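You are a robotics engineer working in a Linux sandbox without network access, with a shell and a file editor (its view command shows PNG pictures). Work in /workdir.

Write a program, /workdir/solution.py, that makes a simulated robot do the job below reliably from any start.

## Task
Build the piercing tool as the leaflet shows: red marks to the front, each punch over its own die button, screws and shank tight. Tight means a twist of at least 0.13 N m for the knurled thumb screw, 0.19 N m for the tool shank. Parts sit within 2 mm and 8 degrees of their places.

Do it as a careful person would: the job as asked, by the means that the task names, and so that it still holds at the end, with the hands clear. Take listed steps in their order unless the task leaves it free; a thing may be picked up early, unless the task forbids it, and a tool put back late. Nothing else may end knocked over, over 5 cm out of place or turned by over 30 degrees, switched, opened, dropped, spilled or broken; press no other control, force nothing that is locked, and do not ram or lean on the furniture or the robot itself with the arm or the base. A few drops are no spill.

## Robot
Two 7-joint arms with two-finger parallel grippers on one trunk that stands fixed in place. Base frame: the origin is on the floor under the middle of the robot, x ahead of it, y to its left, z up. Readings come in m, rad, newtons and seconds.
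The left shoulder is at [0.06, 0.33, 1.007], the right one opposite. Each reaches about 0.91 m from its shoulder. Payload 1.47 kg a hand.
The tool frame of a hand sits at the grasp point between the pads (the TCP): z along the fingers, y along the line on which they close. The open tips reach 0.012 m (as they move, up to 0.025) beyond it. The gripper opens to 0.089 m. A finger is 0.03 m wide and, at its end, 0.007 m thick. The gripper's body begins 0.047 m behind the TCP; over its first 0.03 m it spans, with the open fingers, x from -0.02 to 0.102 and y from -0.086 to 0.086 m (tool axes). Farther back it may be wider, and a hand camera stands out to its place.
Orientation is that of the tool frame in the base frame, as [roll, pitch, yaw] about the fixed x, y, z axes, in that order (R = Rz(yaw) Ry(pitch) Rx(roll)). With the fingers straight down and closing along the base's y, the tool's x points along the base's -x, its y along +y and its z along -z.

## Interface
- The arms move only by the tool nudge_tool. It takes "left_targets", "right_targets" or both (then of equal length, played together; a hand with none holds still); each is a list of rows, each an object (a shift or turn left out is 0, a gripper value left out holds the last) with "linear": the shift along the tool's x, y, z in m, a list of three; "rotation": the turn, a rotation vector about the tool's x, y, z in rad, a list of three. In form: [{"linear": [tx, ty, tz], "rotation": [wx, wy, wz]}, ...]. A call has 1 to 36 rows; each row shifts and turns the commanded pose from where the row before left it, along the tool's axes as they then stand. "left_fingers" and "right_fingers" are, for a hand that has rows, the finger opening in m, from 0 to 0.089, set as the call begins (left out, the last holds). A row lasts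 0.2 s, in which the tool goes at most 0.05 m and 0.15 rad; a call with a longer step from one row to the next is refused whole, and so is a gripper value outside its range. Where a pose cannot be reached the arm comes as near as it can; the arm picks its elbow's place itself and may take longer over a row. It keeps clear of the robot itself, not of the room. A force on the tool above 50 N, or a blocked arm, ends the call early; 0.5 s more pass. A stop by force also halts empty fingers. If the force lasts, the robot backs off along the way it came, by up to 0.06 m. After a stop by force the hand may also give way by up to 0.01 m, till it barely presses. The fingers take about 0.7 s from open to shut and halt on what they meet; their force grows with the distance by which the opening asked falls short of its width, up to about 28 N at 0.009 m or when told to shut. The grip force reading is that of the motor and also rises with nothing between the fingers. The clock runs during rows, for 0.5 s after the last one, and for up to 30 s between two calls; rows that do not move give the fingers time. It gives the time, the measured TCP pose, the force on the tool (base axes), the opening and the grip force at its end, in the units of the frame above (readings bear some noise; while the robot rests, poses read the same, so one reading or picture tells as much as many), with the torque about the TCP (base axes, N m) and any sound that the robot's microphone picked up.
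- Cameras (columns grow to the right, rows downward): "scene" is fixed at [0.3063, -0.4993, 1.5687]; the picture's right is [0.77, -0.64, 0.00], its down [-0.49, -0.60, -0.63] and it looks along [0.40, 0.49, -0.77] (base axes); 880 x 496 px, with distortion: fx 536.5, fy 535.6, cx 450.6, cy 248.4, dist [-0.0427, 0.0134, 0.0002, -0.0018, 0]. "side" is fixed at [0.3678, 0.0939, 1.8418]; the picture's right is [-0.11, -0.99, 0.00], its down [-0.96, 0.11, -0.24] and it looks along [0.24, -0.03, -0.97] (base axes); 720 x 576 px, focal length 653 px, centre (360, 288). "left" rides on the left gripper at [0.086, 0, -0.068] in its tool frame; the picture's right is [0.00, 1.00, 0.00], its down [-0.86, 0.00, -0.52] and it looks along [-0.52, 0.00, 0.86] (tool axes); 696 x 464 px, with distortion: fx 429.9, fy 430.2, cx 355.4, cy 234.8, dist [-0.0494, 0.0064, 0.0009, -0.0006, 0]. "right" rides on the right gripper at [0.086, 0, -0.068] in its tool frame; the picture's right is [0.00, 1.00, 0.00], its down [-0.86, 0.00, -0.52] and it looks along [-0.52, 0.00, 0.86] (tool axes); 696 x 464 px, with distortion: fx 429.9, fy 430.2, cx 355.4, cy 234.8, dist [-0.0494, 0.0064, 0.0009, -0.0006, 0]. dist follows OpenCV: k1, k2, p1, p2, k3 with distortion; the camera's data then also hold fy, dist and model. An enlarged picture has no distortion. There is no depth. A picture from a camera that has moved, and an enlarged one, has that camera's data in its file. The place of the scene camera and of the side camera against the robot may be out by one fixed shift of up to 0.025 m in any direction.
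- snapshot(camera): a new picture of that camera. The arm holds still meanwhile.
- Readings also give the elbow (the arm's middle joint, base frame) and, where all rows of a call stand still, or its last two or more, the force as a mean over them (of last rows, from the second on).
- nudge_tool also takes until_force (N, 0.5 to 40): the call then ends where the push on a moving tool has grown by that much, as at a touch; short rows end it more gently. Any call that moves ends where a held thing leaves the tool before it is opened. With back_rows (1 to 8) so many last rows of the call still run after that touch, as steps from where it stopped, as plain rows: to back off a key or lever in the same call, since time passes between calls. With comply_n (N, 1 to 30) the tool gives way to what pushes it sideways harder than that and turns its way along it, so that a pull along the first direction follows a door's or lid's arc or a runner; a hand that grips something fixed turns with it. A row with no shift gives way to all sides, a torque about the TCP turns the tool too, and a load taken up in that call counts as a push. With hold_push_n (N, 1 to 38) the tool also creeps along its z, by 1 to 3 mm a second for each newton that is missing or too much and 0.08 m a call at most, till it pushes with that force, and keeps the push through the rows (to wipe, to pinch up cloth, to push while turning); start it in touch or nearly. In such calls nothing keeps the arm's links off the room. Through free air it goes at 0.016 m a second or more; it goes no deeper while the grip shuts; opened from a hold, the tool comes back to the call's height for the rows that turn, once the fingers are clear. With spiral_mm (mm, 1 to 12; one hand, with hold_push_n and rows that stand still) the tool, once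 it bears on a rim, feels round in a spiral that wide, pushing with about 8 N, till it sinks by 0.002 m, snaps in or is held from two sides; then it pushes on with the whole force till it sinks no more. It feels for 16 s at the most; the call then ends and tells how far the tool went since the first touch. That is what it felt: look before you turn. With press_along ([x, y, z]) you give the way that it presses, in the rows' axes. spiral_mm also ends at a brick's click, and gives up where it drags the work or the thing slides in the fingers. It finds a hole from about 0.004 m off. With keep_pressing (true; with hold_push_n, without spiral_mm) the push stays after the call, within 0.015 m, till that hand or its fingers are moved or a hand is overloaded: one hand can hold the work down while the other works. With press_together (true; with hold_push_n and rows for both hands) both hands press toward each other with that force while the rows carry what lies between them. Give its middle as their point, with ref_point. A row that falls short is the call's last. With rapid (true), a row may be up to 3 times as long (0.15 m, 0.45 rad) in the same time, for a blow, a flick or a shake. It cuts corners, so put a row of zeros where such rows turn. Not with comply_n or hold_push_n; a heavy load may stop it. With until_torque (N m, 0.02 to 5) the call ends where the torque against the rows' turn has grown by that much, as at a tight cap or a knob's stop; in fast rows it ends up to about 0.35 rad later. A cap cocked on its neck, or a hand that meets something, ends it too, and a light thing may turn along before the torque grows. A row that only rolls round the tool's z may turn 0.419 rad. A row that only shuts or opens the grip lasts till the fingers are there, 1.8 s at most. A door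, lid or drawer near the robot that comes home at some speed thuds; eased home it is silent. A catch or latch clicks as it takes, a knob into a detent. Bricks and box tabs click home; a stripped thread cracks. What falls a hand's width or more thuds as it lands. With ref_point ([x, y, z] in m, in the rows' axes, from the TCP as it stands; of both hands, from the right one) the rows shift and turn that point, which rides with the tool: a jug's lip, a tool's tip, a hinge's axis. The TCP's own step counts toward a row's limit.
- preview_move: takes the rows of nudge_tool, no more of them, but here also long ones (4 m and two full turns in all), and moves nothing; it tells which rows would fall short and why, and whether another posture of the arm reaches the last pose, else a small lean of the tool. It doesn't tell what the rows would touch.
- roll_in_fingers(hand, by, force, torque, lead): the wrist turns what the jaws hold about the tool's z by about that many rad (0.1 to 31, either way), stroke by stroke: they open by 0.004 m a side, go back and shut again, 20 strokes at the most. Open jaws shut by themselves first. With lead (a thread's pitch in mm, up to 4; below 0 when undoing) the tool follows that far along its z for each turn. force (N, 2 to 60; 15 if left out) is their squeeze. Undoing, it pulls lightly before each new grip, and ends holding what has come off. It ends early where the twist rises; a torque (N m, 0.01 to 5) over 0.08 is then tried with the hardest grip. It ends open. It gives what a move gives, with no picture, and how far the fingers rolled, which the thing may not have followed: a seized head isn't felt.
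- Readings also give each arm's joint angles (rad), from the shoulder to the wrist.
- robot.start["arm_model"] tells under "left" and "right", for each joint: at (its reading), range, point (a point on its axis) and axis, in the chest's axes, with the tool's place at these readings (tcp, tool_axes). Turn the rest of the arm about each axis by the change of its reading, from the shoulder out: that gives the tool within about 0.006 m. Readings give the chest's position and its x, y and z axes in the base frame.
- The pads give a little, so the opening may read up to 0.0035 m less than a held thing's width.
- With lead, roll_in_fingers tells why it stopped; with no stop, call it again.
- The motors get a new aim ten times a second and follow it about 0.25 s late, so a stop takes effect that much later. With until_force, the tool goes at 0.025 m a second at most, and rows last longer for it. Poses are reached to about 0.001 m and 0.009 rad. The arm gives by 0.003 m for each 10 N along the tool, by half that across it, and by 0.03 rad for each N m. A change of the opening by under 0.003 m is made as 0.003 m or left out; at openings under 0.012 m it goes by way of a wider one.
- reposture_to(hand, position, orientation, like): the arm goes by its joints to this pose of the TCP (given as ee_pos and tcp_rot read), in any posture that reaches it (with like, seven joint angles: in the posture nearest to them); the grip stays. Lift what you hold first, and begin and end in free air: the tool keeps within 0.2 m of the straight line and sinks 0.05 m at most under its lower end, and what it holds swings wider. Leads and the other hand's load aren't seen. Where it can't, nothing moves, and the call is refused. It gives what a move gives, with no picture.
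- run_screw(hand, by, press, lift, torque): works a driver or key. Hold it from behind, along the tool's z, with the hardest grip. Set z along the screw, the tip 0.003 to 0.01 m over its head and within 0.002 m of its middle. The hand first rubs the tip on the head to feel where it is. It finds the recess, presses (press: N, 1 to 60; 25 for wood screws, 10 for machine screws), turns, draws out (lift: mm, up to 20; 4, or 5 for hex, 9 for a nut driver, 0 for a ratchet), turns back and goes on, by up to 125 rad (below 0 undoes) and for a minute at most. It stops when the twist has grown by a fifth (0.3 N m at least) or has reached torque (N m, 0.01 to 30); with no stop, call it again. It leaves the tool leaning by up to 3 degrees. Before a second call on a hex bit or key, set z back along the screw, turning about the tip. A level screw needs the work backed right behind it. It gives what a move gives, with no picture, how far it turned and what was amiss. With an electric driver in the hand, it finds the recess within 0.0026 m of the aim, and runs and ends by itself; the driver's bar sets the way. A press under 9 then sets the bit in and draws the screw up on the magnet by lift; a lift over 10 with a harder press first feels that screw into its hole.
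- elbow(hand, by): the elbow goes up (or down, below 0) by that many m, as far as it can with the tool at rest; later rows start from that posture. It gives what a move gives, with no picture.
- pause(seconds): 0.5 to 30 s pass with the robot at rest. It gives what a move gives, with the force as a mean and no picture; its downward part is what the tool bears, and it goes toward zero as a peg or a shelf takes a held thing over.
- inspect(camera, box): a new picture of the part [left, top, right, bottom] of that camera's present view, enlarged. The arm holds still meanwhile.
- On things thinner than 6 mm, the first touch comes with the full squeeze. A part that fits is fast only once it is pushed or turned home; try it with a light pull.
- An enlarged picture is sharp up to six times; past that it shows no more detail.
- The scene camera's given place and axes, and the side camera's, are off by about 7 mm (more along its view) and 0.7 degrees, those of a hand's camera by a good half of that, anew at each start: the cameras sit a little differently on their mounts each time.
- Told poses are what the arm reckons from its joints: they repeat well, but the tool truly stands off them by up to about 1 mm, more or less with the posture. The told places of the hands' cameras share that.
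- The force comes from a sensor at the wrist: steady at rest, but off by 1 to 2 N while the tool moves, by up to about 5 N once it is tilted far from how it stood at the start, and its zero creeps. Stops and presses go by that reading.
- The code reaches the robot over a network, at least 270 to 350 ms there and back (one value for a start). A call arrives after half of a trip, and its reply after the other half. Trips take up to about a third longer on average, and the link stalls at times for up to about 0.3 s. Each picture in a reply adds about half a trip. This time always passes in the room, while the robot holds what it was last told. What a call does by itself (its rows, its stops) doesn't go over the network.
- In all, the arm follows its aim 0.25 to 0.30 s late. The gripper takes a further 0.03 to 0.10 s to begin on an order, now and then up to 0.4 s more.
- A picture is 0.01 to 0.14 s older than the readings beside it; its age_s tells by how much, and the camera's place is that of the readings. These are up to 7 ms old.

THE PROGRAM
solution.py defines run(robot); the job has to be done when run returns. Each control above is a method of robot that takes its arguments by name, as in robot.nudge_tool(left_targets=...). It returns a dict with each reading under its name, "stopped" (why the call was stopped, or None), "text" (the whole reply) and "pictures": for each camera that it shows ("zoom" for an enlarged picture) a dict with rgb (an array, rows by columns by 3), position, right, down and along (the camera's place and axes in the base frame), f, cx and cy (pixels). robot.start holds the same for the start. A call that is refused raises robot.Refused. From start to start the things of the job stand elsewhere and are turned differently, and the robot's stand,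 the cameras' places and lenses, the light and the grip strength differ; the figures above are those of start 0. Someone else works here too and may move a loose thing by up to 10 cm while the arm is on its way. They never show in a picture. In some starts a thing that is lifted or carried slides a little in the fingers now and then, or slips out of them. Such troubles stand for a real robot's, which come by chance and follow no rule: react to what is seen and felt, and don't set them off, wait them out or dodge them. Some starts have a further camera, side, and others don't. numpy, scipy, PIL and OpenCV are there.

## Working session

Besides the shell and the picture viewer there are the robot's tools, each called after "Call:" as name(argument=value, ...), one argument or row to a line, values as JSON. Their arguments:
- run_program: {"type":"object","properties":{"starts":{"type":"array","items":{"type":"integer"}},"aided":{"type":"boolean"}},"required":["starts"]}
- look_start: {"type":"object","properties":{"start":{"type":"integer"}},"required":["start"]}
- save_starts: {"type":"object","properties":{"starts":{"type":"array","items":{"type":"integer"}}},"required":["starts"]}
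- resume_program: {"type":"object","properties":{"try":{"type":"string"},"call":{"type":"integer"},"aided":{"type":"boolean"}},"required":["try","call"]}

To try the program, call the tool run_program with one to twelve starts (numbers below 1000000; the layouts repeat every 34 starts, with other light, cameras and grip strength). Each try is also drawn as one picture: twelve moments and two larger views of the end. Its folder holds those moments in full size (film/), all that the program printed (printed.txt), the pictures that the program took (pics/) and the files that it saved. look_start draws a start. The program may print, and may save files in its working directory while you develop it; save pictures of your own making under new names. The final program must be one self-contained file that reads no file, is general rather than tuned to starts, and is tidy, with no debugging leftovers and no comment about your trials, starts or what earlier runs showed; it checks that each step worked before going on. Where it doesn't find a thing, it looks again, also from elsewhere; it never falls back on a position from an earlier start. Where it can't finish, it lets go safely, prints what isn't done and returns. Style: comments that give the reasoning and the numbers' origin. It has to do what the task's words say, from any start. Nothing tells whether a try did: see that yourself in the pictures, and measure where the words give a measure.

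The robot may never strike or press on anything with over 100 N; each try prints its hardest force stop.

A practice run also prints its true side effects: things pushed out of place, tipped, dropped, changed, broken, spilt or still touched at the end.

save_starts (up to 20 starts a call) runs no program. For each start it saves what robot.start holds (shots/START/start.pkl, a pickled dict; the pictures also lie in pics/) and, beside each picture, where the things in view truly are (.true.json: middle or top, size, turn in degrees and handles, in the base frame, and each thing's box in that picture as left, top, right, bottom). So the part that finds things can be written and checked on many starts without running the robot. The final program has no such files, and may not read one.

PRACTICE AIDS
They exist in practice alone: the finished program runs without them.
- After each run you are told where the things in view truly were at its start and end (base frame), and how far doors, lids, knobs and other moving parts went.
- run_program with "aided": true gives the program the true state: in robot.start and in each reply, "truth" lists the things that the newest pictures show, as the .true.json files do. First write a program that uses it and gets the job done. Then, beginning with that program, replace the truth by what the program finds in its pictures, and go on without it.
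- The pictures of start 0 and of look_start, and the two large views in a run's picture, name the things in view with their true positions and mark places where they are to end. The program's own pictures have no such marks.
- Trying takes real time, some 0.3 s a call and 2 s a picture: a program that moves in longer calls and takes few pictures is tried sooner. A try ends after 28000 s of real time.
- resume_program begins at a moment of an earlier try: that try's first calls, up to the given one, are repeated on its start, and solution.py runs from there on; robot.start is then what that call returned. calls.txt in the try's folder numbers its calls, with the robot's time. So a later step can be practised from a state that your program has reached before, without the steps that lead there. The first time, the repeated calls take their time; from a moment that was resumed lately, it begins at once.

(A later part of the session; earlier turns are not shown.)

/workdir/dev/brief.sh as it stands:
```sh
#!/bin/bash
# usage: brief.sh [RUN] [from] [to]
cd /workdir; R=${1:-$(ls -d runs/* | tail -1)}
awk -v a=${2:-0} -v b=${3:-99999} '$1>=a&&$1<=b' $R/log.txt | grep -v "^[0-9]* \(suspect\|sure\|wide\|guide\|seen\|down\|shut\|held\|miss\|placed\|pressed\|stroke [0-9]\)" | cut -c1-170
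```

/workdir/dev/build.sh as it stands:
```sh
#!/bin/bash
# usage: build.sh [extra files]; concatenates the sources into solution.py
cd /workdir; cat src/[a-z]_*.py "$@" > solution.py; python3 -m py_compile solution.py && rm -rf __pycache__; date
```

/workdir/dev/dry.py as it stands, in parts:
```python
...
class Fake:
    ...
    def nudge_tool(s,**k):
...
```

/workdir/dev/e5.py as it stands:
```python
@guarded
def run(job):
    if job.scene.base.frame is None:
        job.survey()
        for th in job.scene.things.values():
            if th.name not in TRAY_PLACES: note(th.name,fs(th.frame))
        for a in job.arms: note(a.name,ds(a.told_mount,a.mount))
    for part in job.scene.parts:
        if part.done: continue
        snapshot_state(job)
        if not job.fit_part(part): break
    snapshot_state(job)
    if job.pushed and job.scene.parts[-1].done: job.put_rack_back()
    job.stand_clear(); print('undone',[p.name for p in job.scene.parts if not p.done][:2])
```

View /workdir/runs/051_start39/film.png

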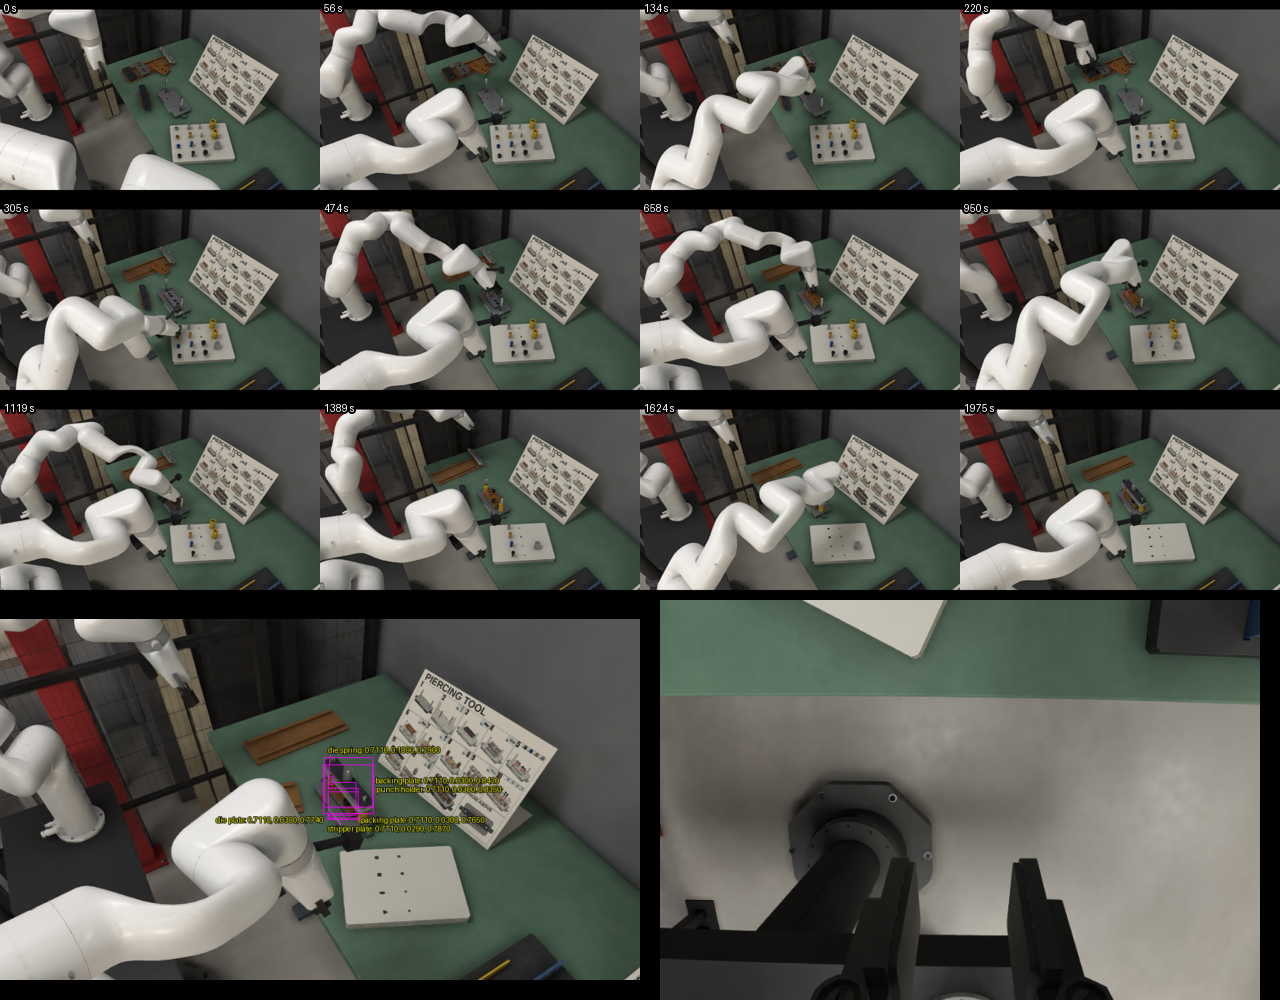

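```bash
cd /workdir; dev/brief.sh runs/051_start39 585 640; grep -E "^(59[0-9]|60[0-9]) " runs/051_start39/trace.txt | cut -c1-260; ls runs/051_start39/n059* runs/051_start39/n06[012]*
```

```text
589 went to [-0.53  0.04 -2.17] [-0.22  0.11  0.24] [-0.8 -0.3  1.5] None
592 punch holder PUSH 21.8 l az98 l79 at [43 41 29] w0 d0.0 spare 19 115 tw 5 11 to [824 436 757] y-43
601 pushed [ 6.1 -1.8  5.7] None
612 mapped [-14.18 -73.71  -0.  ] [-0.    0.    1.79] [816.8 425.5 752.1] yaw -93.01 tilt 33.08 [588.7 135.5 755.1] yaw -106.93 tilt 5.06
621 found 0.61 [816.5 425.2 752.6] yaw -93.10 tilt 33.51
621   truth [([825.0, 425.0, 768.0], -93.0, 32)] mid [825.9 424.9 766.7] [ 0.55 -0.02  0.83]
621 punch holder  5.9 l az100 l50 at [-1  4 25] w10 d0.0 spare 21 151 tw 0 -58 to [712  30 817] y0
637 went to [-0.2   1.22 44.01] [ 0.42 -0.19  0.1 ] [0.7 1.3 0.2] stopped in row 8 (le
638 went to [ 1.18 -0.87 37.83] [-0.16  1.19 -0.12] [ 1.8 -0.7 -0.6] stopped in row 7 (le
639 went to [ 1.21 -0.87 37.93] [-0.15  1.12 -0.04] [ 0.3 -1.3  0.2] stopped in row 4 (le
590 1324.7 nudge r 1 {'right_fingers': 0.029400000000000003} [706.9 -55.6 812. ] [ 0.04  0.84  0.42  1.44 -0.12  0.65 -0.68] F [-0.3 -0.2  0.7] T [ 0.   -0.04 -0.02] gap 0.0296 
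591 1326.9 nudge r 6 {} [707.1 -55.4 858.4] [ 0.03  0.77  0.44  1.42 -0.1   0.74 -0.68] F [-0.1 -0.1  0.2] T [ 0.01 -0.02 -0.01] gap 0.0296 
593 1332.5 elbow r 0 {'by': 0.3} [707.2 -55.3 858.1] [ 0.1   0.75  0.34  1.42  0.01  0.73 -0.74] F [-0.1  0.   0.5] T [-0.01 -0.02 -0.01] gap 0.0296 right hand out of reach, approached as far as the arm can: row 1
594 1337.5 nudge r 20 {} [ 419.9 -331.3 1039.2] [-0.17 -0.63  0.13  2.46  0.1   1.04 -0.1 ] F [-0.3  0.1  0.3] T [ 0.   -0.03 -0.01] gap 0.0296 
595 1342.3 nudge l 19 {'left_fingers': 0.089} [915.7 359.2 858.4] [-0.08  1.15  0.08  1.03 -0.08  0.04 -0.01] F [0.4 1.3 0.4] T [-0.14  0.06 -0.14] gap 0.0888 
597 1344.7 nudge l 1 {'left_fingers': 0.0} [915.7 359.3 858.3] [-0.09  1.15  0.08  1.03 -0.08  0.04 -0.01] F [0.4 0.9 0.4] T [-0.1   0.06 -0.11] gap 0.0 
598 1346.6 nudge l 5 {} [915.3 358.7 822.8] [-0.09  1.23  0.09  1.   -0.08 -0.03 -0.02] F [0.5 1.  0.2] T [-0.12  0.04 -0.11] gap 0.0 
600 1350.3 nudge l 6 {'until_force': 8} [915.2 357.9 776.9] [-0.08  1.36  0.08  0.9  -0.08 -0.07 -0.02] F [0.2 1.  0.2] T [-0.12  0.03 -0.12] gap 0.0 
601 1355.7 nudge l 11 {'until_force': 25} [818.1 380.7 783.6] [-0.18  1.01  0.1   1.61 -0.14 -0.45 -0.01] F [ 6.1 -1.8  5.7] T [-0.13 -0.14 -0.14] gap 0.0 
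602 1357.0 nudge l 2 {'until_force': 10} [818.5 381.  783.5] [-0.17  1.01  0.1   1.61 -0.13 -0.44 -0.01] F [ 1.3 -0.7  6.9] T [-0.13 -0.03 -0.15] gap 0.0 
603 1359.2 nudge l 6 {} [817.8 382.1 837.5] [-0.19  0.87  0.11  1.67 -0.14 -0.35  0.  ] F [0.5 0.8 0.3] T [-0.09  0.06 -0.09] gap 0.0 
604 1362.6 nudge l 12 {'left_fingers': 0.089} [ 604.7  378.7 1017.9] [-0.6  -0.11  0.49  2.22  0.22  0.5  -0.25] F [0.3 0.7 0.3] T [-0.11  0.06 -0.06] gap 0.0888 
606 1365.8 nudge l 8 {'left_fingers': 0.089} [ 751.2  379.3 1009.3] [-0.45  0.37  0.41  1.76 -0.21  0.39  0.06] F [0.2 1.  0.5] T [-0.14  0.06 -0.08] gap 0.0888 
608 1367.6 elbow l 0 {'by': 0.3} [ 751.   379.3 1009.4] [-0.45  0.37  0.41  1.76 -0.21  0.39  0.06] F [0.2 0.9 0.4] T [-0.14  0.05 -0.07] gap 0.0888 left hand out of reach, approached as far as the arm can: row 1
609 1370.7 nudge l 11 {'left_fingers': 0.089} [ 769.7   98.2 1009.6] [ 0.16  0.56  0.26  1.41 -0.6   0.63  0.73] F [0.2 0.9 0.3] T [-0.13  0.04 -0.06] gap 0.0888 
runs/051_start39/n0592_placed.jpg
runs/051_start39/n0596_seen.jpg
runs/051_start39/n0599_seen.jpg
runs/051_start39/n0612_mapped.jpg
runs/051_start39/n0614_wide.jpg
runs/051_start39/n0615_suspect.jpg
runs/051_start39/n0621_sure.jpg
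runs/051_start39/n0623_seen.jpg
runs/051_start39/n0626_seen.jpg
```

Call:
run_program(
  starts=[49,35,41,46],
  aided=true,
)

```text
start 49: the program ran to its end; ended at 1984 s after 927 calls; force stops 0; side effects: none; picture: runs/052_start49/film.png
truly, at the start (base frame, m): packing plate middle [0.541, 0.32, 0.761], turned -91.0 degrees; die plate middle [0.8, 0.207, 0.75], turned 66.0 degrees; stripper plate middle [0.662, 0.135, 0.746], turned 21.0 degrees; punch holder middle [0.761, 0.392, 0.77], turned 47.0 degrees; backing plate middle [0.544, -0.019, 0.762], turned -96.0 degrees; round die button middle [0.585, -0.199, 0.77], turned -97.0 degrees; round punch middle [0.644, -0.206, 0.772], turned -97.0 degrees; square die button middle [0.579, -0.249, 0.77], turned -97.0 degrees; square punch middle [0.638, -0.256, 0.772], turned -97.0 degrees; oblong die button middle [0.574, -0.298, 0.77], turned -97.0 degrees; oblong punch middle [0.632, -0.305, 0.772], turned -97.0 degrees; triangular die button middle [0.568, -0.348, 0.77], turned -97.0 degrees; triangular punch middle [0.626, -0.355, 0.772], turned -97.0 degrees; dowel pin middle [0.698, -0.212, 0.769], turned -97.0 degrees; die spring middle [0.758, -0.219, 0.792], turned -97.0 degrees; dowel pin middle [0.693, -0.262, 0.769], turned -97.0 degrees
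truly, at the end (base frame, m): packing plate middle [0.711, -0.02, 0.765], turned -90.0 degrees; die plate middle [0.712, -0.019, 0.774], turned -90.0 degrees; stripper plate middle [0.711, -0.019, 0.787], turned -90.0 degrees; punch holder middle [0.711, -0.02, 0.835], turned -90.0 degrees; backing plate middle [0.711, -0.02, 0.842], turned -90.0 degrees; round die button middle [0.713, 0.024, 0.774], turned -90.0 degrees; round punch middle [0.711, 0.023, 0.812], turned -87.0 degrees; square die button middle [0.713, 0.001, 0.774], turned -90.0 degrees; square punch middle [0.711, 0.0, 0.812], turned -91.0 degrees; oblong die button middle [0.713, -0.039, 0.774], turned -92.0 degrees; oblong punch middle [0.711, -0.04, 0.812], turned -89.0 degrees; triangular die button middle [0.713, -0.062, 0.774], turned -88.0 degrees; triangular punch middle [0.711, -0.062, 0.812], turned -90.0 degrees; dowel pin middle [0.692, 0.012, 0.774], turned -79.0 degrees; die spring middle [0.711, 0.058, 0.79], turned -88.0 degrees; die spring middle [0.711, -0.099, 0.79], turned -91.0 degrees
left thumb screw: it has not gone right down
triangular punch: it has not gone right down
undone []

start 35: the program ran to its end; ended at 1813 s after 847 calls; force stops 0; side effects: none; picture: runs/052_start35/film.png
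truly, at the start (base frame, m): packing plate middle [0.606, 0.338, 0.761], turned -82.0 degrees; die plate middle [0.716, 0.183, 0.751], turned -15.0 degrees; stripper plate middle [0.692, 0.391, 0.764], turned 72.0 degrees; punch holder middle [0.86, 0.43, 0.773], turned -91.0 degrees; backing plate middle [0.592, 0.109, 0.762], turned -79.0 degrees; round die button middle [0.585, -0.17, 0.77], turned -94.0 degrees; round punch middle [0.644, -0.174, 0.772], turned -94.0 degrees; square die button middle [0.581, -0.22, 0.77], turned -94.0 degrees; square punch middle [0.64, -0.224, 0.772], turned -94.0 degrees; oblong die button middle [0.577, -0.27, 0.77], turned -94.0 degrees; oblong punch middle [0.636, -0.274, 0.772], turned -94.0 degrees; triangular die button middle [0.574, -0.319, 0.77], turned -94.0 degrees; triangular punch middle [0.633, -0.324, 0.772], turned -94.0 degrees; dowel pin middle [0.699, -0.178, 0.769], turned -94.0 degrees; die spring middle [0.758, -0.183, 0.792], turned -94.0 degrees; dowel pin middle [0.695, -0.228, 0.769], turned -94.0 degrees
truly, at the end (base frame, m): packing plate middle [0.711, 0.03, 0.765], turned -90.0 degrees; die plate middle [0.711, 0.03, 0.774], turned -90.0 degrees; stripper plate middle [0.711, 0.03, 0.787], turned -90.0 degrees; punch holder middle [0.711, 0.03, 0.835], turned -90.0 degrees; backing plate middle [0.711, 0.03, 0.842], turned -90.0 degrees; round die button middle [0.712, 0.073, 0.774], turned -89.0 degrees; round punch middle [0.712, 0.073, 0.812], turned -94.0 degrees; square die button middle [0.712, 0.05, 0.774], turned -91.0 degrees; square punch middle [0.711, 0.05, 0.812], turned -93.0 degrees; oblong die button middle [0.713, 0.01, 0.774], turned -94.0 degrees; oblong punch middle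 [0.711, 0.01, 0.812], turned -91.0 degrees; triangular die button middle [0.713, -0.013, 0.774], turned -89.0 degrees; triangular punch middle [0.711, -0.013, 0.812], turned -90.0 degrees; dowel pin middle [0.692, 0.061, 0.773], turned -90.0 degrees; die spring middle [0.712, 0.108, 0.79], turned -89.0 degrees; dowel pin middle [0.73, -0.019, 0.774], turned -90.0 degrees
packing plate: it is not seen in its seat
die plate: it is not where it was
undone []

start 41: the program ran to its end; ended at 2291 s after 999 calls; force stops 0; side effects: none; picture: runs/052_start41/film.png
truly, at the start (base frame, m): packing plate middle [0.587, 0.331, 0.761], turned -86.0 degrees; die plate middle [0.658, 0.192, 0.746], turned -82.0 degrees; stripper plate middle [0.784, 0.21, 0.746], turned 166.0 degrees; punch holder middle [0.925, 0.36, 0.761], turned 14.0 degrees; backing plate middle [0.574, -0.011, 0.762], turned -74.0 degrees; round die button middle [0.605, -0.166, 0.77], turned -99.0 degrees; round punch middle [0.663, -0.176, 0.772], turned -99.0 degrees; square die button middle [0.597, -0.215, 0.77], turned -99.0 degrees; square punch middle [0.655, -0.225, 0.772], turned -99.0 degrees; oblong die button middle [0.588, -0.265, 0.77], turned -99.0 degrees; oblong punch middle [0.647, -0.274, 0.772], turned -99.0 degrees; triangular die button middle [0.58, -0.314, 0.77], turned -99.0 degrees; triangular punch middle [0.638, -0.324, 0.772], turned -99.0 degrees; dowel pin middle [0.717, -0.185, 0.769], turned -99.0 degrees; die spring middle [0.776, -0.194, 0.792], turned -99.0 degrees; dowel pin middle [0.709, -0.234, 0.769], turned -99.0 degrees
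truly, at the end (base frame, m): packing plate middle [0.711, 0.03, 0.765], turned -90.0 degrees; die plate middle [0.711, 0.03, 0.774], turned -90.0 degrees; stripper plate middle [0.711, 0.03, 0.787], turned -90.0 degrees; punch holder middle [0.711, 0.03, 0.835], turned -90.0 degrees; backing plate middle [0.711, 0.03, 0.842], turned -90.0 degrees; round die button middle [0.713, 0.073, 0.774], turned -88.0 degrees; round punch middle [0.712, 0.073, 0.812], turned -84.0 degrees; square die button middle [0.712, 0.05, 0.774], turned -90.0 degrees; square punch middle [0.711, 0.05, 0.812], turned -91.0 degrees; oblong die button middle [0.712, 0.01, 0.774], turned -91.0 degrees; oblong punch middle [0.711, 0.01, 0.812], turned -83.0 degrees; triangular die button middle [0.712, -0.013, 0.774], turned -90.0 degrees; triangular punch middle [0.711, -0.014, 0.812], turned -90.0 degrees; die spring middle [0.711, 0.108, 0.79], turned -81.0 degrees; dowel pin middle [0.73, -0.019, 0.773], turned -146.0 degrees; die spring middle [0.711, -0.049, 0.79], turned -101.0 degrees
die plate: it has moved in the fingers
square die button: it is not where it was
square die button: it has moved in the fingers
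oblong die button: it slipped out of the fingers
oblong die button: it slipped out of the fingers
left die spring: it has moved in the fingers
undone []

start 46: the program ran to its end; ended at 1855 s after 873 calls; force stops 0; side effects: none; picture: runs/052_start46/film.png
truly, at the start (base frame, m): packing plate middle [0.635, 0.375, 0.761], turned -100.0 degrees; die plate middle [0.719, 0.36, 0.764], turned -100.0 degrees; stripper plate middle [0.784, 0.278, 0.758], turned -102.0 degrees; punch holder middle [0.898, 0.349, 0.77], turned 170.0 degrees; backing plate middle [0.621, 0.147, 0.762], turned -119.0 degrees; round die button middle [0.62, -0.125, 0.77], turned -115.0 degrees; round punch middle [0.673, -0.15, 0.772], turned -115.0 degrees; square die button middle [0.599, -0.171, 0.77], turned -115.0 degrees; square punch middle [0.652, -0.195, 0.772], turned -115.0 degrees; oblong die button middle [0.578, -0.216, 0.77], turned -115.0 degrees; oblong punch middle [0.632, -0.241, 0.772], turned -115.0 degrees; triangular die button middle [0.557, -0.262, 0.77], turned -115.0 degrees; triangular punch middle [0.611, -0.286, 0.772], turned -115.0 degrees; dowel pin middle [0.723, -0.173, 0.769], turned -115.0 degrees; die spring middle [0.778, -0.198, 0.792], turned -115.0 degrees; dowel pin middle [0.702, -0.218, 0.769], turned -115.0 degrees
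truly, at the end (base frame, m): packing plate middle [0.711, 0.03, 0.765], turned -90.0 degrees; die plate middle [0.711, 0.03, 0.774], turned -90.0 degrees; stripper plate middle [0.71, 0.03, 0.787], turned -90.0 degrees; punch holder middle [0.711, 0.03, 0.835], turned -90.0 degrees; backing plate middle [0.711, 0.03, 0.842], turned -90.0 degrees; round die button middle [0.712, 0.073, 0.774], turned -92.0 degrees; round punch middle [0.711, 0.073, 0.812], turned -83.0 degrees; square die button middle [0.712, 0.05, 0.774], turned -90.0 degrees; square punch middle [0.711, 0.05, 0.812], turned -90.0 degrees; oblong die button middle [0.712, 0.009, 0.774], turned -94.0 degrees; oblong punch middle [0.711, 0.01, 0.812], turned -90.0 degrees; triangular die button middle [0.711, -0.014, 0.774], turned -89.0 degrees; triangular punch middle [0.711, -0.013, 0.812], turned -90.0 degrees; dowel pin middle [0.692, 0.061, 0.774], turned -100.0 degrees; die spring middle [0.712, 0.108, 0.79], turned -90.0 degrees; dowel pin middle [0.73, -0.019, 0.774], turned -101.0 degrees
round die button: it has moved in the fingers
stripper plate: it has moved in the fingers
left thumb screw: the fingers did not close on it as they should
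undone []
```

```bash
cd /workdir; for r in runs/052*; do echo $r; grep -E "TROUBLE|PUSH|FETCH|found|truth|no route|Traceback|across|mapped|rack|slid|END" $r/log.txt | cut -c1-200; done
```

```text
runs/052_start35
38 rack [732.  356.9 738.6] yaw -81.97 tilt 0.00
100 TROUBLE packing plate it is not seen in its seat
111 found 0.77 [711.8  30.  760.7] yaw -89.99 tilt 0.72
111   truth [([711.0, 30.0, 765.0], -90.0, 0)] mid [711.8  29.9 763.7] [-0.   -0.01  1.  ]
111 die plate PUSH 15.0 l az-15 l17 at [85 -8  4] w0 d0.0 spare 51 93 tw 20 21 to [682 199 739] y79
116 TROUBLE die plate it is not where it was
127 found 0.82 [716.1 181.6 743.9] yaw -15.04 tilt 10.01
127   truth [([716.0, 183.0, 751.0], -15.0, 11)] mid [716.4 182.7 750.3] [0.05 0.17 0.98]
847 END
runs/052_start41
38 rack [720.  340.  739.7] yaw -86.58 tilt 0.00
122 TROUBLE die plate it has moved in the fingers
176 TROUBLE square die button it is not where it was
217 found 0.63 [ 597.5 -184.1  763.8] yaw -98.75 tilt 0.71
217   truth [([598.0, -185.0, 770.0], -99.0, 0)] mid [ 597.9 -184.1  770.3] [0.01 0.   1.  ]
240 TROUBLE square die button it has moved in the fingers
285 TROUBLE oblong die button it slipped out of the fingers
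306 found 0.54 [709.2   9.4 777. ] yaw -91.54 tilt 25.39
306   truth [([713.0, 10.0, 783.0], -89.0, 31)] mid [712.2   9.2 782.8] [ 0.43 -0.03  0.9 ]
315 TROUBLE oblong die button it slipped out of the fingers
327 found 0.66 [670.9 141.3 739.8] yaw 153.44 tilt 0.82
327   truth [([670.0, 140.0, 746.0], 153.0, 0)] mid [670.8 141.  746.3] [ 0.01 -0.01  1.  ]
327 oblong die button FETCH  12.1 l az135 l1 at [ 8 -8  2] w16 d0.0 spare 92 195 tw 56 -37 to [561 130 740] y-30
728 TROUBLE left die spring it has moved in the fingers
999 END
runs/052_start46
38 rack [765.2 350.6 739.2] yaw -100.79 tilt 0.00
141 TROUBLE round die button it has moved in the fingers
242 stripper plate PUSH 14.6 l az102 l31 at [ 3 61  2] w0 d0.0 spare 75 119 tw -8 -9 to [745 279 750] y-19
261 mapped [-0.19 -0.23 -0.  ] [-0.    0.    0.16] [747.5 275.1 748. ] yaw -99.71 tilt 11.06 [898.5 355.  752. ] yaw 170.17 tilt 19.91 [620.8 146.8 755.3] yaw -119.57 tilt 1.49
272 found 0.86 [747.1 275.1 750.2] yaw -99.80 tilt 11.30
272   truth [([747.0, 274.0, 757.0], -100.0, 11)] mid [747.  273.9 756.1] [-0.02 -0.19  0.98]
282 TROUBLE stripper plate it has moved in the fingers
429 TROUBLE left thumb screw the fingers did not close on it as they should
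442 found 0.79 [730.1  60.9 756.2] yaw -89.98 tilt 0.00
442   truth [] mid [730.1  60.9 782.2] [-0.  0.  1.]
872 mapped [ 0.26 -0.29 -0.  ] [-0.    0.    0.83]
873 END
runs/052_start49
38 rack [667.7 317.5 739.8] yaw -90.90 tilt 0.00
106 die plate PUSH 16.4 l az-66 l45 at [ 83 -32   9] w0 d0.0 spare 76 69 tw -9 -20 to [780 170 740] y113
123 mapped [ 0.27  0.16 -0.  ] [-0.    0.   -0.09] [794.2 193.4 737.7] yaw 55.67 tilt 1.42 [662.7 135.2 738.1] yaw 20.92 tilt 0.22 [760.9 389.3 751.9] yaw 47.24 tilt 9.16 [545.1 -18.2 756.8] yaw -95.8
132 found 0.89 [793.5 193.3 738.8] yaw 55.74 tilt 0.51
132   truth [([793.0, 193.0, 746.0], 56.0, 0)] mid [793.6 193.3 745.3] [ 0.01 -0.    1.  ]
353 TROUBLE left thumb screw it has not gone right down
364 found 0.76 [731.5  11.  761.3] yaw -89.97 tilt 0.00
364   truth [] mid [731.5  11.  787.3] [0. 0. 1.]
783 TROUBLE triangular punch it has not gone right down
795 found 0.84 [712.9 -63.  786.3] yaw -89.97 tilt 0.00
795   truth [([711.0, -63.0, 812.0], -91.0, 0)] mid [712.9 -63.  812.3] [0. 0. 1.]
926 mapped [-1.45 -0.14 -0.  ] [-0.    0.    0.02]
927 END
```

```bash
cd /workdir; grep -n "punch " runs/052_start41/log.txt | cut -c1-140; awk '/^[0-9]+ oblong punch/{f=1} /^[0-9]+ backing plate/{f=0} f' runs/052_start41/log.txt | cut -c1-150
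```

```text
9:38 punch holder [924.4 359.5 743.5] yaw 14.05 tilt 2.44
357:760 punch holder  3.1 l az0 l50 at [ 4  0 25] w10 d0.0 spare 18 66 tw -25 84 to [711  30 818] y0
369:788 round punch  1.9 r az170 l35 at [-6  1 49] w16 d5.3 spare 170 45 tw -72 -60 to [711  73 786] y0
381:813 square punch  3.4 l az20 l45 at [ 6  2 51] w16 d10.1 spare 40 123 tw 56 66 to [711  50 786] y0
393:833 oblong punch  3.5 r az150 l35 at [-6  3 49] w16 d16.8 spare 225 103 tw -62 -44 to [711  10 786] y0
405:857 triangular punch  2.0 r az170 l25 at [-7  1 49] w16 d2.6 spare 173 54 tw -80 -61 to [711 -13 786] y0
833 oblong punch  3.5 r az150 l35 at [-6  3 49] w16 d16.8 spare 225 103 tw -62 -44 to [711  10 786] y0
836 seen [-0.92  0.69 -0.18] [0.01 0.   0.01] 0.9
839 seen [-0.14 -0.01 -0.2 ] [0.01 0.   0.01] 0.83
840 down [ 0.5  -0.06  0.08] [ 0.13 -0.01  0.21] [-1.1 -1.7  1.1] None
841 shut [-1.4 -2.   1.2] 0.0159
844 held [-0.36 -0.12 -0.42] [-0.09  0.19 -0.08] 0.79
844 guide [-0.74  0.86 -0.12] [ 0.   -0.    0.18] 0.62
853 held [-0.03  0.02 -0.2 ] [ 0.02  0.08 -0.02] 0.75
853 guide [-0.65  0.67 -0.27] [ 0.  -0.   0.1] 0.62
853 miss [ 0.13  0.12 47.09] [-0.03 -0.1   0.1 ]
854 went to [-0.23  0.61 16.43] [-0.02 -0.09  0.09] [-0.9 -1.5  0.6] None
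857 placed [-0.25  0.52 -0.69] [-0.08 -0.04 -0.  ] 0.83 [np.float64(0.8), np.float64(0.53), np.float64(0.43), np.float64(0.24), np.float64(0.18)]
857 triangular punch  2.0 r az170 l25 at [-7  1 49] w16 d2.6 spare 173 54 tw -80 -61 to [711 -13 786] y0
859 seen [-1.04  0.24 -0.23] [-0.    0.02  0.16] 0.9
862 seen [ 0.02  0.14 -0.2 ] [0.01 0.02 0.17] 0.86
863 down [-0.43 -0.41  0.16] [-0.08  0.06 -0.17] [-0.3 -0.9  0.5] None
864 shut [-0.4 -0.9  0.6] 0.0155
867 held [-0.3  -0.08 -2.48] [ 0.11  0.84 -0.01] 0.83
867 guide [-1.06  0.73 -0.26] [ 0.   -0.    0.13] 0.68
871 held [-0.21  0.03  0.21] [ 0.03  0.17 -0.01] 0.82
871 guide [-1.03  0.77 -0.26] [ 0.   -0.    0.12] 0.68
871 miss [-0.24 -0.06 47.53] [ 0.04  0.2  -0.09]
872 went to [-0.45 -0.4   3.05] [-0.05  0.13 -0.14] [-1.  -2.   0.7] None
875 placed [-0.12 -0.32 -0.49] [ 0.05 -0.02  0.  ] 0.88 [np.float64(0.81), np.float64(0.69), np.float64(0.32), np.float64(0.14), np.float64(0.09)]
```

```bash
cd /workdir; cat src/b_parts.py | sed -n 1,219p
```

```text
# ---------------------------------------------------------------- the parts
# Measures are in mm, taken from enlarged pictures of the parts. In the frame of
# a part x runs to the right and y to the rear as the leaflet shows it; the
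# origin is the middle of its underside (of the top face for the base and the tray).

def circle(diameter, x=0, y=0):
    angles = np.linspace(0, 2 * np.pi, 48, endpoint=False)
    return np.stack([np.cos(angles), np.sin(angles)], 1) * diameter / 2 + [x, y]


def chamfered(length, width, chamfer, x=0):
    a, b, c = length / 2, width / 2, chamfer
    half = np.array([[a, c - b], [a, b - c], [a - c, b], [c - a, b]])
    return np.vstack([half, -half]) + [x, 0]


def flatted(diameter, flat, x=0):
    """A circle with a flat at its front, as the die buttons and their seats have."""
    points = circle(diameter, x)
    points[:, 1] = np.maximum(points[:, 1], -flat)
    return points


def profile(kind, play, x=0):
    """The cutting profile of a punch, widened all round by play."""
    corners, radius = {'round': ([[0, 0]], 5), 'oblong': ([[0, 3], [0, -3]], 3),
                       'square': ([[4, 4], [-4, 4], [-4, -4], [4, -4]], 0.5),
                       'triangular': ([[0, 4.3], [-4.2, -3.2], [4.2, -3.2]], 0.8)}[kind]
    points = (np.array(corners)[:, None] + circle(2 * (radius + play))).reshape(-1, 2)
    return cv2.convexHull(points.astype(np.float32))[:, 0] + np.array([x, 0.0])


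def straight_sides(outline):
    """The ends of an outline's straight sides."""
    sides = np.stack([outline, np.roll(outline, 1, 0)], 1)
    return list(sides[np.linalg.norm(sides[:, 0] - sides[:, 1], axis=1) > 4])


def ribbed(diameter, heights, upright):
    """Points and directions of the ribs on a round wall: a knurl's upright ones, or a spring's coils."""
    points = np.vstack([np.insert(circle(diameter)[::2], 2, z, 1) for z in heights]) * MM
    return points, np.tile(EZ, (len(points), 1)) if upright else unit(np.cross(EZ, points))


RED, WARM, GREY, BLUE, BLACK = range(5)


class Shape:
    """What a thing looks like and the room that it takes.

    loops: (outline, height) of level edges, the top one first. walls: (outline, low, high)
    of upright walls, which show their two sides and the near half of their lower edge.
    mark: the middle of the red mark. hue: the colour of its top, and of its walls.
    lines: the ends of short, straight edges on the top, which tell how it is turned.
    grain: ribs, whose direction is known but not their place.
    """

    def __init__(self, solids, loops, walls=(), mark=None, hue=GREY, lines=(), grain=()):
        self.solids, self.walls, self.hue, self.grain = solids, walls, hue, grain
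        self.lines = [np.insert(ends, 2, loops[0][1], 1) * MM for ends in lines]
        self.mark = None if mark is None else (mark + np.outer([-3, 0, 3], EX)) * MM
        points, tangents, index = [], [], []
        for number, (corners, z) in enumerate(list(loops) + [wall[:2] for wall in walls]):
            closed = np.vstack([corners, corners[:1]])
            run = np.r_[0, np.cumsum(np.linalg.norm(np.diff(closed, axis=0), axis=1))]
            # Long outlines are sampled more thinly, so that the holes keep their say.
            count = int(np.clip(run[-1] / 1.5, 24, 130))
            where = (np.arange(count) + 0.5) * run[-1] / count
            on = [np.stack([np.interp(where + ahead, run, closed[:, 0]),
                            np.interp(where + ahead, run, closed[:, 1]), 0 * where + z], 1)
                  for ahead in (0, -0.3, 0.3)]
            points.append(on[0] * MM)
            tangents.append(unit(on[2] - on[1]))
            index.append(np.full(count, number))
        self.points, self.tangents, self.loop = map(np.concatenate, (points, tangents, index))
        self.under = self.loop >= len(loops)
        self.hull = np.vstack([solid.surface(np.inf) for solid in solids])
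        self.skin = np.vstack([solid.surface(8 * MM) for solid in solids])
        self.middle = (self.hull.min(0) + self.hull.max(0)) / 2
        # Points that show its colour: a small part may be seen from any side.
        rim = self.loop == 0
        self.face = (0.3 * self.middle + 0.7 * self.skin if walls else
                     self.points[rim] + 3 * MM * np.cross(EZ, self.tangents[rim]))

    def edges(self, eye):
        """Points, directions and loop numbers of the edges that are turned to the eye."""
        facing = (np.cross(self.tangents, EZ) * (eye - self.points)).sum(1) > 0
        keep = ~self.under | facing | (eye[2] < self.points[:, 2])
        points, tangents, loops = [self.points[keep]], [self.tangents[keep]], [self.loop[keep]]
        for number, (corners, low, high) in enumerate(self.walls):
            sight = (corners - eye[:2] / MM) @ [1, 1j]
            angles = np.angle(sight / sight.mean())
            if np.ptp(angles) < 2:
                heights = np.arange(low + 0.7, high, 1.4)
                for corner in corners[[angles.argmin(), angles.argmax()]]:
                    points.append((np.r_[corner, 0] + heights[:, None] * EZ) * MM)
                    tangents.append(np.tile(EZ, (len(heights), 1)))
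                    loops.append(np.full(len(heights), -1 - number))
        return np.vstack(points), np.vstack(tangents), np.concatenate(loops)


STATIONS = {'round': -43, 'square': -20, 'oblong': 20, 'triangular': 43}
DOWEL_HOLES = [(-31, -19), (49, 19)]
SCREW_HOLES = [(-31, 19), (31, -19)]
PILLARS = [-78, 78]
PILLAR_HEIGHT = 100
BASE_HEIGHT = 22
TRAY_HEIGHT = 24


def plate(length, width, height, chamfer, holes, marked=True, solids=(), loops=(), hue=GREY):
    faces = [(outline, height) for outline in [chamfered(length, width, chamfer)] + holes]
    body = box((-length / 2, length / 2), (-width / 2, width / 2), (0, height))
    return Shape([body, *solids], faces + list(loops),
                 mark=(-47, 2.5 - width / 2, height) if marked else None, hue=hue)


def fixing_holes(dowel=8.7, screw=7):
    return [circle(dowel, *at) for at in DOWEL_HOLES] + [circle(screw, *at) for at in SCREW_HOLES]


def stand(length, width, rail_x, rail_length):
    """A board with two rails, on which plates wait."""
    rails = [box((x - 4, x + 4), (-rail_length / 2, rail_length / 2), (6, 18)) for x in (-rail_x, rail_x)]
    return Shape([box((-length / 2, length / 2), (-width / 2, width / 2), (0, 6))] + rails,
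                 [(chamfered(length, width, 4), 6)]
                 + [(chamfered(8, rail_length, 0.1, x), 18) for x in (-rail_x, rail_x)], hue=WARM)


BASE = Shape(
    [box((-100, 100), (-50, 50), (-BASE_HEIGHT, 0)), box((-122, 122), (-12, 12), (-BASE_HEIGHT, -6))]
    + [post(14, (0, PILLAR_HEIGHT), x) for x in PILLARS],
    [(outline, 0) for outline in [chamfered(200, 100, 8)] + fixing_holes(8.2, 6.7) + [circle(14, x) for x in PILLARS]]
    + [(circle(10.2, x), PILLAR_HEIGHT) for x in PILLARS], mark=(-47, -47.5, 0))
PACKING = plate(116, 56, 6, 2, fixing_holes(8.8, 7.1) + [circle(13.5, x) for x in STATIONS.values()])
DIE = plate(116, 56, 13, 2, fixing_holes() + [flatted(18.7, 7.3, x) for x in STATIONS.values()])
STRIPPER = plate(116, 56, 12, 2, fixing_holes() + [profile(k, 0.75, x) for k, x in STATIONS.items()],
                 hue=WARM)
HOLDER = plate(190, 46, 12, 6,
               [circle(14.5, x) for x in PILLARS] + [profile(k, 0.3, x) for k, x in STATIONS.items()],
               solids=[post(10, (12, 34))], loops=[(circle(9), 34)])
BACKING = plate(190, 36, 8, 6, [circle(15.3, x) for x in PILLARS] + [circle(11.4)], marked=False)
RACK = stand(116, 336, 39, 326)
STAND = stand(120, 60, 41, 46)

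DOWEL = Shape([post(8, (2, 45)), post(6, (0, 47))], [(circle(6), 47), (circle(8), 45), (circle(6), 0)],
              [(circle(8), 2, 45)])
SCREW = Shape([post(19.3, (36, 52)), post(6, (0, 36))], [(circle(19.3), 52)],
              [(circle(19.3), 36, 52), (circle(6), 1.5, 36)], hue=BLACK)
# The top coil shows its outline at the middle of the wire, which stands 2.5 mm higher.
SPRING = Shape([post(25.6, (0, 53.5)), post(1, (53.5, 56), -10), post(1, (53.5, 56), 10)],
               [(circle(25.6), 53.5), (circle(16), 53.5)], [(circle(25.6), 2.5, 53.5)],
               hue=WARM, grain=[ribbed(25.6, range(5, 55, 5), False)])
# Its lower end is knurled and has the threaded hole.
SHANK = Shape([post(25, (0, 38.5)), post(21, (38.5, 42))], [(circle(21), 42), (circle(10), 0)],
              [(circle(25), 0, 11), (circle(25), 11, 38.5)], grain=[ribbed(25, range(2, 11, 2), True)])
COLOURS = dict(zip(STATIONS, (GREY, WARM, BLUE, BLACK)))
# A button's lower end is stepped.
BUTTONS = {kind: Shape([post(17.4, (1.5, 13), y=0.3), post(14, (0, 13))],
                       [(flatted(17.8, 6.9), 13), (profile(kind, 0.5), 13),
                        (flatted(16.2, 6.1), 0), (profile(kind, 0.7), 0)], [(flatted(18, 7), 1.5, 13)],
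                       hue=hue, lines=[[(-4.8, -6.9), (4.8, -6.9)]] + straight_sides(profile(kind, 0.6)))
           for kind, hue in COLOURS.items()}
PUNCHES = {kind: Shape([post(15.9, (44, 51.2)), post(6, (0, 44)), post(14.4, (51.2, 52))],
                       [(circle(14.4), 52), (circle(15.9), 51.2)],
                       [(circle(15.9), 44, 51.2), (profile(kind, 0), 1.5, 44)], hue=hue)
           for kind, hue in COLOURS.items()}

# Where the small parts wait on the tray; the long ones stand 18 mm deep in holes.
COLUMNS = [-75, -25, 25, 75]
TRAY_PLACES = {
    **{f'{kind} die button': (x, -110, 0) for kind, x in zip(STATIONS, COLUMNS)},
    **{f'{kind} punch': (x, -50, -18) for kind, x in zip(STATIONS, COLUMNS)},
    'left dowel pin': (-75, 5, -18), 'right dowel pin': (-25, 5, -18),
    'left thumb screw': (25, 5, -18), 'right thumb screw': (75, 5, -18),
    'left die spring': (-75, 65, 0), 'right die spring': (-17, 65, 0), 'tool shank': (40, 65, 0)}
TRAY = Shape([box((-100, 100), (-140, 140), (-TRAY_HEIGHT, 0))], [(chamfered(200, 280, 4), 0)])
# The leaflet is known by its foot; it leans back by 29 degrees.
LEAFLET = Shape([box((-225, 225), (0, 100), (0, 310)).moved(pose(axes=turn(-29 * DEG * EX)))],
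                [(np.array([[-213, 0], [213, 0]]), 0)])
LEAFLET.face = np.linspace([-0.213, 0.008, 0], [0.213, 0.008, 0], 40)


# ---------------------------------------------------------------- the hand
OPEN = 0.089


def tip_reach(gap):
    """How far the fingertips are beyond the TCP: they swing on links of 55 mm."""
    return (np.sqrt(55 ** 2 - (gap / MM / 2 - 9) ** 2) - 30) * MM


def finger_solids(gap):
    """The fingers and their links in the tool's frame, as the other hand's camera shows them."""
    inner, tip = gap / MM / 2, tip_reach(gap) / MM
    elbow = 59 + 0.38 * (gap / MM - 18) - inner
    pieces = [(15.2, (-0.2, 3), (-42, 0.3)), (16.3, (2, 7), (-42, -1)), (10, (7, 14), (-42, -4)),
              (9, (14, 20), (-45, -22)), (15, (2, 18), (-65, -37)), (8, (14, 32), (-68, -45)),
              (8, (30, elbow), (-90, -55))]
    return [box((-x, x), side * np.add(y, inner), np.add(z, tip)) for x, y, z in pieces for side in (-1, 1)]


# The two edges of each open pad that the hand camera sees against the room, in a
# frame between the pads with y toward the tips.
PADS = Shape([box((-15, 15), (-19, 19), (z, 1.06 * z)) for z in (-44.45, 44.45)],
             [(np.array(edge), z) for z in (-44.45, 44.45) for edge in ([[-15, 2], [-15, 16]], [[-12, 19], [12, 19]])])
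PADS_ON_TOOL = pose(EZ * (tip_reach(OPEN) - 19 * MM), turn(EX * np.pi / 2))
# The gripper's body, its plug, the camera and the wrist, whose knuckle may stand to any side.
HAND_BODY = [box((-23, 31), (-53, 53), (-75, -44)), box((-38, 38), (-53, 53), (-150, -75)),
             box((-59, -30), (-19, 19), (-118, -76)), box((68, 106), (-15, 15), (-110, -60)),
             post(100, (-200, -150)), post(240, (-295, -200))]
BODY_POINTS = np.vstack([solid.surface(22 * MM if solid.round else 11 * MM) for solid in HAND_BODY])


def hand_points(*gaps):
    """Points all over the hand, closer together than the thinnest obstacle, with the fingers at each gap."""
    return np.vstack([BODY_POINTS] + [solid.surface(7 * MM) for gap in gaps for solid in finger_solids(gap)])
```

```bash
cd /workdir; cat > dev/e20.py <<'EOF'
import numpy as np
from scipy.spatial.transform import Rotation as Ro
def run(robot):
    def tr():
        r=robot.snapshot(camera='right')
        T={t['name']:t for t in r['truth']}
        return r,T.get('oblong punch'),T.get('punch holder')
    r,p,h=tr(); print(p and (p['centre'],p['yaw'],p['tilt']))
    R=Ro.from_euler('xyz',r['right_tcp_rot']).as_matrix(); pos=np.array(r['right_ee_pos'])
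    axis=R.T@np.array([0,0,1.]); ref=R.T@(np.r_[0.7103,0.0112,pos[2]]-pos)
    tot=0
    for d in (6,6,6,-18,-6,-6,-6,-6):
        tot+=d
        rows=[{'rotation':(axis*np.radians(d)/4).tolist()}]*4+[{}]
        q=robot.nudge_tool(right_targets=rows,ref_point=ref.tolist())
        r,p,h=tr(); print(tot,p and (p['centre'],p['yaw'],p['tilt']),h and h['yaw'],q['right_ft_torque'],q['right_wrist_force'])
EOF
cp dev/e20.py solution.py
```

```text
(no output)
```

Call:
resume_program(
  try="052_start41",
  call=854,
  aided=true,
)

```text
start 41: the program crashed; ended at 1965 s after 1 calls; force stops 0; side effects: die punch oblong is still touched; picture: runs/053_start41/film.png
truly, at the start (base frame, m): packing plate middle [0.587, 0.331, 0.761], turned -86.0 degrees; die plate middle [0.658, 0.192, 0.746], turned -82.0 degrees; stripper plate middle [0.784, 0.21, 0.746], turned 166.0 degrees; punch holder middle [0.925, 0.36, 0.761], turned 14.0 degrees; backing plate middle [0.574, -0.011, 0.762], turned -74.0 degrees; round die button middle [0.605, -0.166, 0.77], turned -99.0 degrees; round punch middle [0.663, -0.176, 0.772], turned -99.0 degrees; square die button middle [0.597, -0.215, 0.77], turned -99.0 degrees; square punch middle [0.655, -0.225, 0.772], turned -99.0 degrees; oblong die button middle [0.588, -0.265, 0.77], turned -99.0 degrees; oblong punch middle [0.647, -0.274, 0.772], turned -99.0 degrees; triangular die button middle [0.58, -0.314, 0.77], turned -99.0 degrees; triangular punch middle [0.638, -0.324, 0.772], turned -99.0 degrees; dowel pin middle [0.717, -0.185, 0.769], turned -99.0 degrees; die spring middle [0.776, -0.194, 0.792], turned -99.0 degrees; dowel pin middle [0.709, -0.234, 0.769], turned -99.0 degrees
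truly, at the end (base frame, m): packing plate middle [0.711, 0.03, 0.765], turned -90.0 degrees; die plate middle [0.711, 0.03, 0.774], turned -90.0 degrees; stripper plate middle [0.711, 0.03, 0.787], turned -90.0 degrees; punch holder middle [0.711, 0.03, 0.835], turned -90.0 degrees; backing plate middle [0.574, -0.011, 0.762], turned -74.0 degrees; round die button middle [0.713, 0.073, 0.774], turned -88.0 degrees; round punch middle [0.712, 0.073, 0.812], turned -88.0 degrees; square die button middle [0.712, 0.05, 0.774], turned -90.0 degrees; square punch middle [0.711, 0.05, 0.812], turned -88.0 degrees; oblong die button middle [0.712, 0.01, 0.774], turned -91.0 degrees; oblong punch middle [0.712, 0.01, 0.829], turned -90.0 degrees; triangular die button middle [0.712, -0.013, 0.774], turned -90.0 degrees; triangular punch middle [0.638, -0.324, 0.772], turned -99.0 degrees; die spring middle [0.711, 0.108, 0.79], turned -81.0 degrees; dowel pin middle [0.73, -0.019, 0.773], turned -146.0 degrees; die spring middle [0.711, -0.049, 0.79], turned -90.0 degrees
([0.712, 0.01, 0.829], -90.0, 0)
Traceback (most recent call last):
  File "solution.py", line 9, in run
    R=Ro.from_euler('xyz',r['right_tcp_rot']).as_matrix(); pos=np.array(r['right_ee_pos'])
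                          ~^^^^^^^^^^^^^^^^^
KeyError: 'right_tcp_rot'
```

```bash
cd /workdir; dev/build.sh dev/h.py dev/e5.py
```

```text
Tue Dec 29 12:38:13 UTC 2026
```

```bash
cd /workdir; sed -i "s/R=Ro.from_euler('xyz',r\['right_tcp_rot'\])/r=robot.nudge_tool(right_targets=[{}]); R=Ro.from_euler('xyz',r['right_tcp_rot'])/" dev/e20.py; cp dev/e20.py solution.py
```

```text
(no output)
```

Call:
resume_program(
  try="052_start41",
  call=854,
  aided=true,
)

```text
start 41: the program ran to its end; ended at 1986 s after 18 calls; force stops 0; side effects: die carrier is still touched; die punch oblong is still touched; picture: runs/054_start41/film.png
truly, at the start (base frame, m): packing plate middle [0.587, 0.331, 0.761], turned -86.0 degrees; die plate middle [0.658, 0.192, 0.746], turned -82.0 degrees; stripper plate middle [0.784, 0.21, 0.746], turned 166.0 degrees; punch holder middle [0.925, 0.36, 0.761], turned 14.0 degrees; backing plate middle [0.574, -0.011, 0.762], turned -74.0 degrees; round die button middle [0.605, -0.166, 0.77], turned -99.0 degrees; round punch middle [0.663, -0.176, 0.772], turned -99.0 degrees; square die button middle [0.597, -0.215, 0.77], turned -99.0 degrees; square punch middle [0.655, -0.225, 0.772], turned -99.0 degrees; oblong die button middle [0.588, -0.265, 0.77], turned -99.0 degrees; oblong punch middle [0.647, -0.274, 0.772], turned -99.0 degrees; triangular die button middle [0.58, -0.314, 0.77], turned -99.0 degrees; triangular punch middle [0.638, -0.324, 0.772], turned -99.0 degrees; dowel pin middle [0.717, -0.185, 0.769], turned -99.0 degrees; die spring middle [0.776, -0.194, 0.792], turned -99.0 degrees; dowel pin middle [0.709, -0.234, 0.769], turned -99.0 degrees
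truly, at the end (base frame, m): packing plate middle [0.711, 0.03, 0.765], turned -90.0 degrees; die plate middle [0.711, 0.03, 0.774], turned -90.0 degrees; stripper plate middle [0.711, 0.03, 0.787], turned -90.0 degrees; punch holder middle [0.711, 0.03, 0.835], turned -90.0 degrees; backing plate middle [0.574, -0.011, 0.762], turned -74.0 degrees; round punch middle [0.712, 0.073, 0.812], turned -88.0 degrees; square punch middle [0.711, 0.05, 0.812], turned -89.0 degrees; oblong punch middle [0.711, 0.01, 0.83], turned -100.0 degrees; triangular punch middle [0.638, -0.324, 0.772], turned -99.0 degrees; die spring middle [0.711, -0.049, 0.79], turned -90.0 degrees; knurled thumb screw middle [0.73, 0.061, 0.782], turned -103.0 degrees; tool shank middle [0.758, -0.308, 0.785], turned -99.0 degrees; small plate rest middle [0.574, -0.011, 0.749], turned -74.0 degrees; piercing tool leaflet middle [1.0, -0.005, 0.873], turned -96.0 degrees; punch stand middle [0.7, -0.258, 0.752], turned -99.0 degrees; plate rest middle [0.716, 0.34, 0.749], turned -86.0 degrees
([0.712, 0.01, 0.829], -90.0, 0)
6 ([0.711, 0.01, 0.829], -84.0, 0) -90.0 [0.14, -0.1, -0.02] [-0.9, -1.6, 0.3]
12 ([0.711, 0.01, 0.828], -80.0, 1) -90.0 [0.09, 0.02, -0.15] [-2.7, -3.1, -0.7]
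18 ([0.711, 0.01, 0.828], -80.0, 1) -90.0 [0.13, -0.05, -0.18] [-1.8, -1.4, -0.2]
0 ([0.711, 0.01, 0.829], -98.0, 1) -90.0 [0.17, -0.1, 0.0] [-1.1, -1.4, 0.6]
-6 ([0.711, 0.01, 0.829], -100.0, 1) -90.0 [0.18, -0.1, 0.12] [-0.8, -1.3, 0.7]
-12 ([0.711, 0.01, 0.829], -100.0, 1) -90.0 [0.11, -0.06, 0.14] [-0.4, -1.8, 1.1]
-18 ([0.711, 0.01, 0.829], -100.0, 0) -90.0 [0.16, -0.09, 0.23] [-0.7, -2.1, 1.8]
-24 ([0.711, 0.01, 0.83], -100.0, 0) -90.0 [0.21, -0.07, 0.19] [-1.1, -2.0, 1.9]
```

```bash
cd /workdir; dev/build.sh dev/h.py dev/e5.py
```

```text
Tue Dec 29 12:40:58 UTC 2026
```

```bash
cd /workdir; ls runs/052_start41 | grep -v "jpg$" | grep -v "^state" | head; ls runs/052_start41/pics | tail -4; ls runs/052_start41/film | tail -5; for r in runs/049* runs/05[012]*; do echo $r $(grep -E "^[0-9]+ (square|oblong|triangular) punch " $r/log.txt | awk '{print $2,$5,$6,$7}' | tr '\n' ';') $(grep -E "^[0-9]+ (square|oblong|triangular) punch " $r/log.txt | grep -o " d[0-9.]*" | tr '\n' ' '); done
```

```text
calls.txt
film
film.png
log.txt
pics
printed.txt
solution.py
trace.txt
views.pkl
984_zoom.json
984_zoom.png
987_zoom.json
987_zoom.png
07_1068s.png
08_1320s.png
09_1544s.png
10_1902s.png
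11_2291s.png
runs/049_start0 square l az30 l35;oblong r az180 l45;triangular r az170 l25; d16.8 d5.8 d2.6
runs/049_start8 square l az0 l45;oblong r az150 l35;triangular r az160 l30; d5.8 d16.8 d4.1
runs/050_start39 square r az170 l35;oblong r az180 l45;triangular r az170 l25; d6.9 d5.8 d2.6
runs/050_start44 square l az0 l45;oblong r az140 l25;triangular r az150 l25; d5.8 d19.5 d0.1
runs/050_start45 square l az20 l45;oblong r az150 l35;triangular r az160 l25; d10.1 d16.8 d0.1
runs/051_start39 square r az170 l35;oblong r az180 l45;triangular r az170 l25; d6.9 d5.8 d2.6
runs/051_start45 square l az20 l45;oblong r az150 l35;triangular r az160 l25;triangular r az130 l15; d10.1 d16.8 d0.1 d3.8
runs/052_start35 square l az30 l40;oblong r az150 l35;triangular r az170 l25; d15.5 d16.8 d2.6
runs/052_start41 square l az20 l45;oblong r az150 l35;triangular r az170 l25; d10.1 d16.8 d2.6
runs/052_start46 square l az30 l45;oblong r az180 l45;triangular r az170 l25; d14.4 d5.8 d2.6
runs/052_start49 square l az20 l45;oblong r az150 l35;triangular r az160 l20; d10.1 d16.8 d1.5
```

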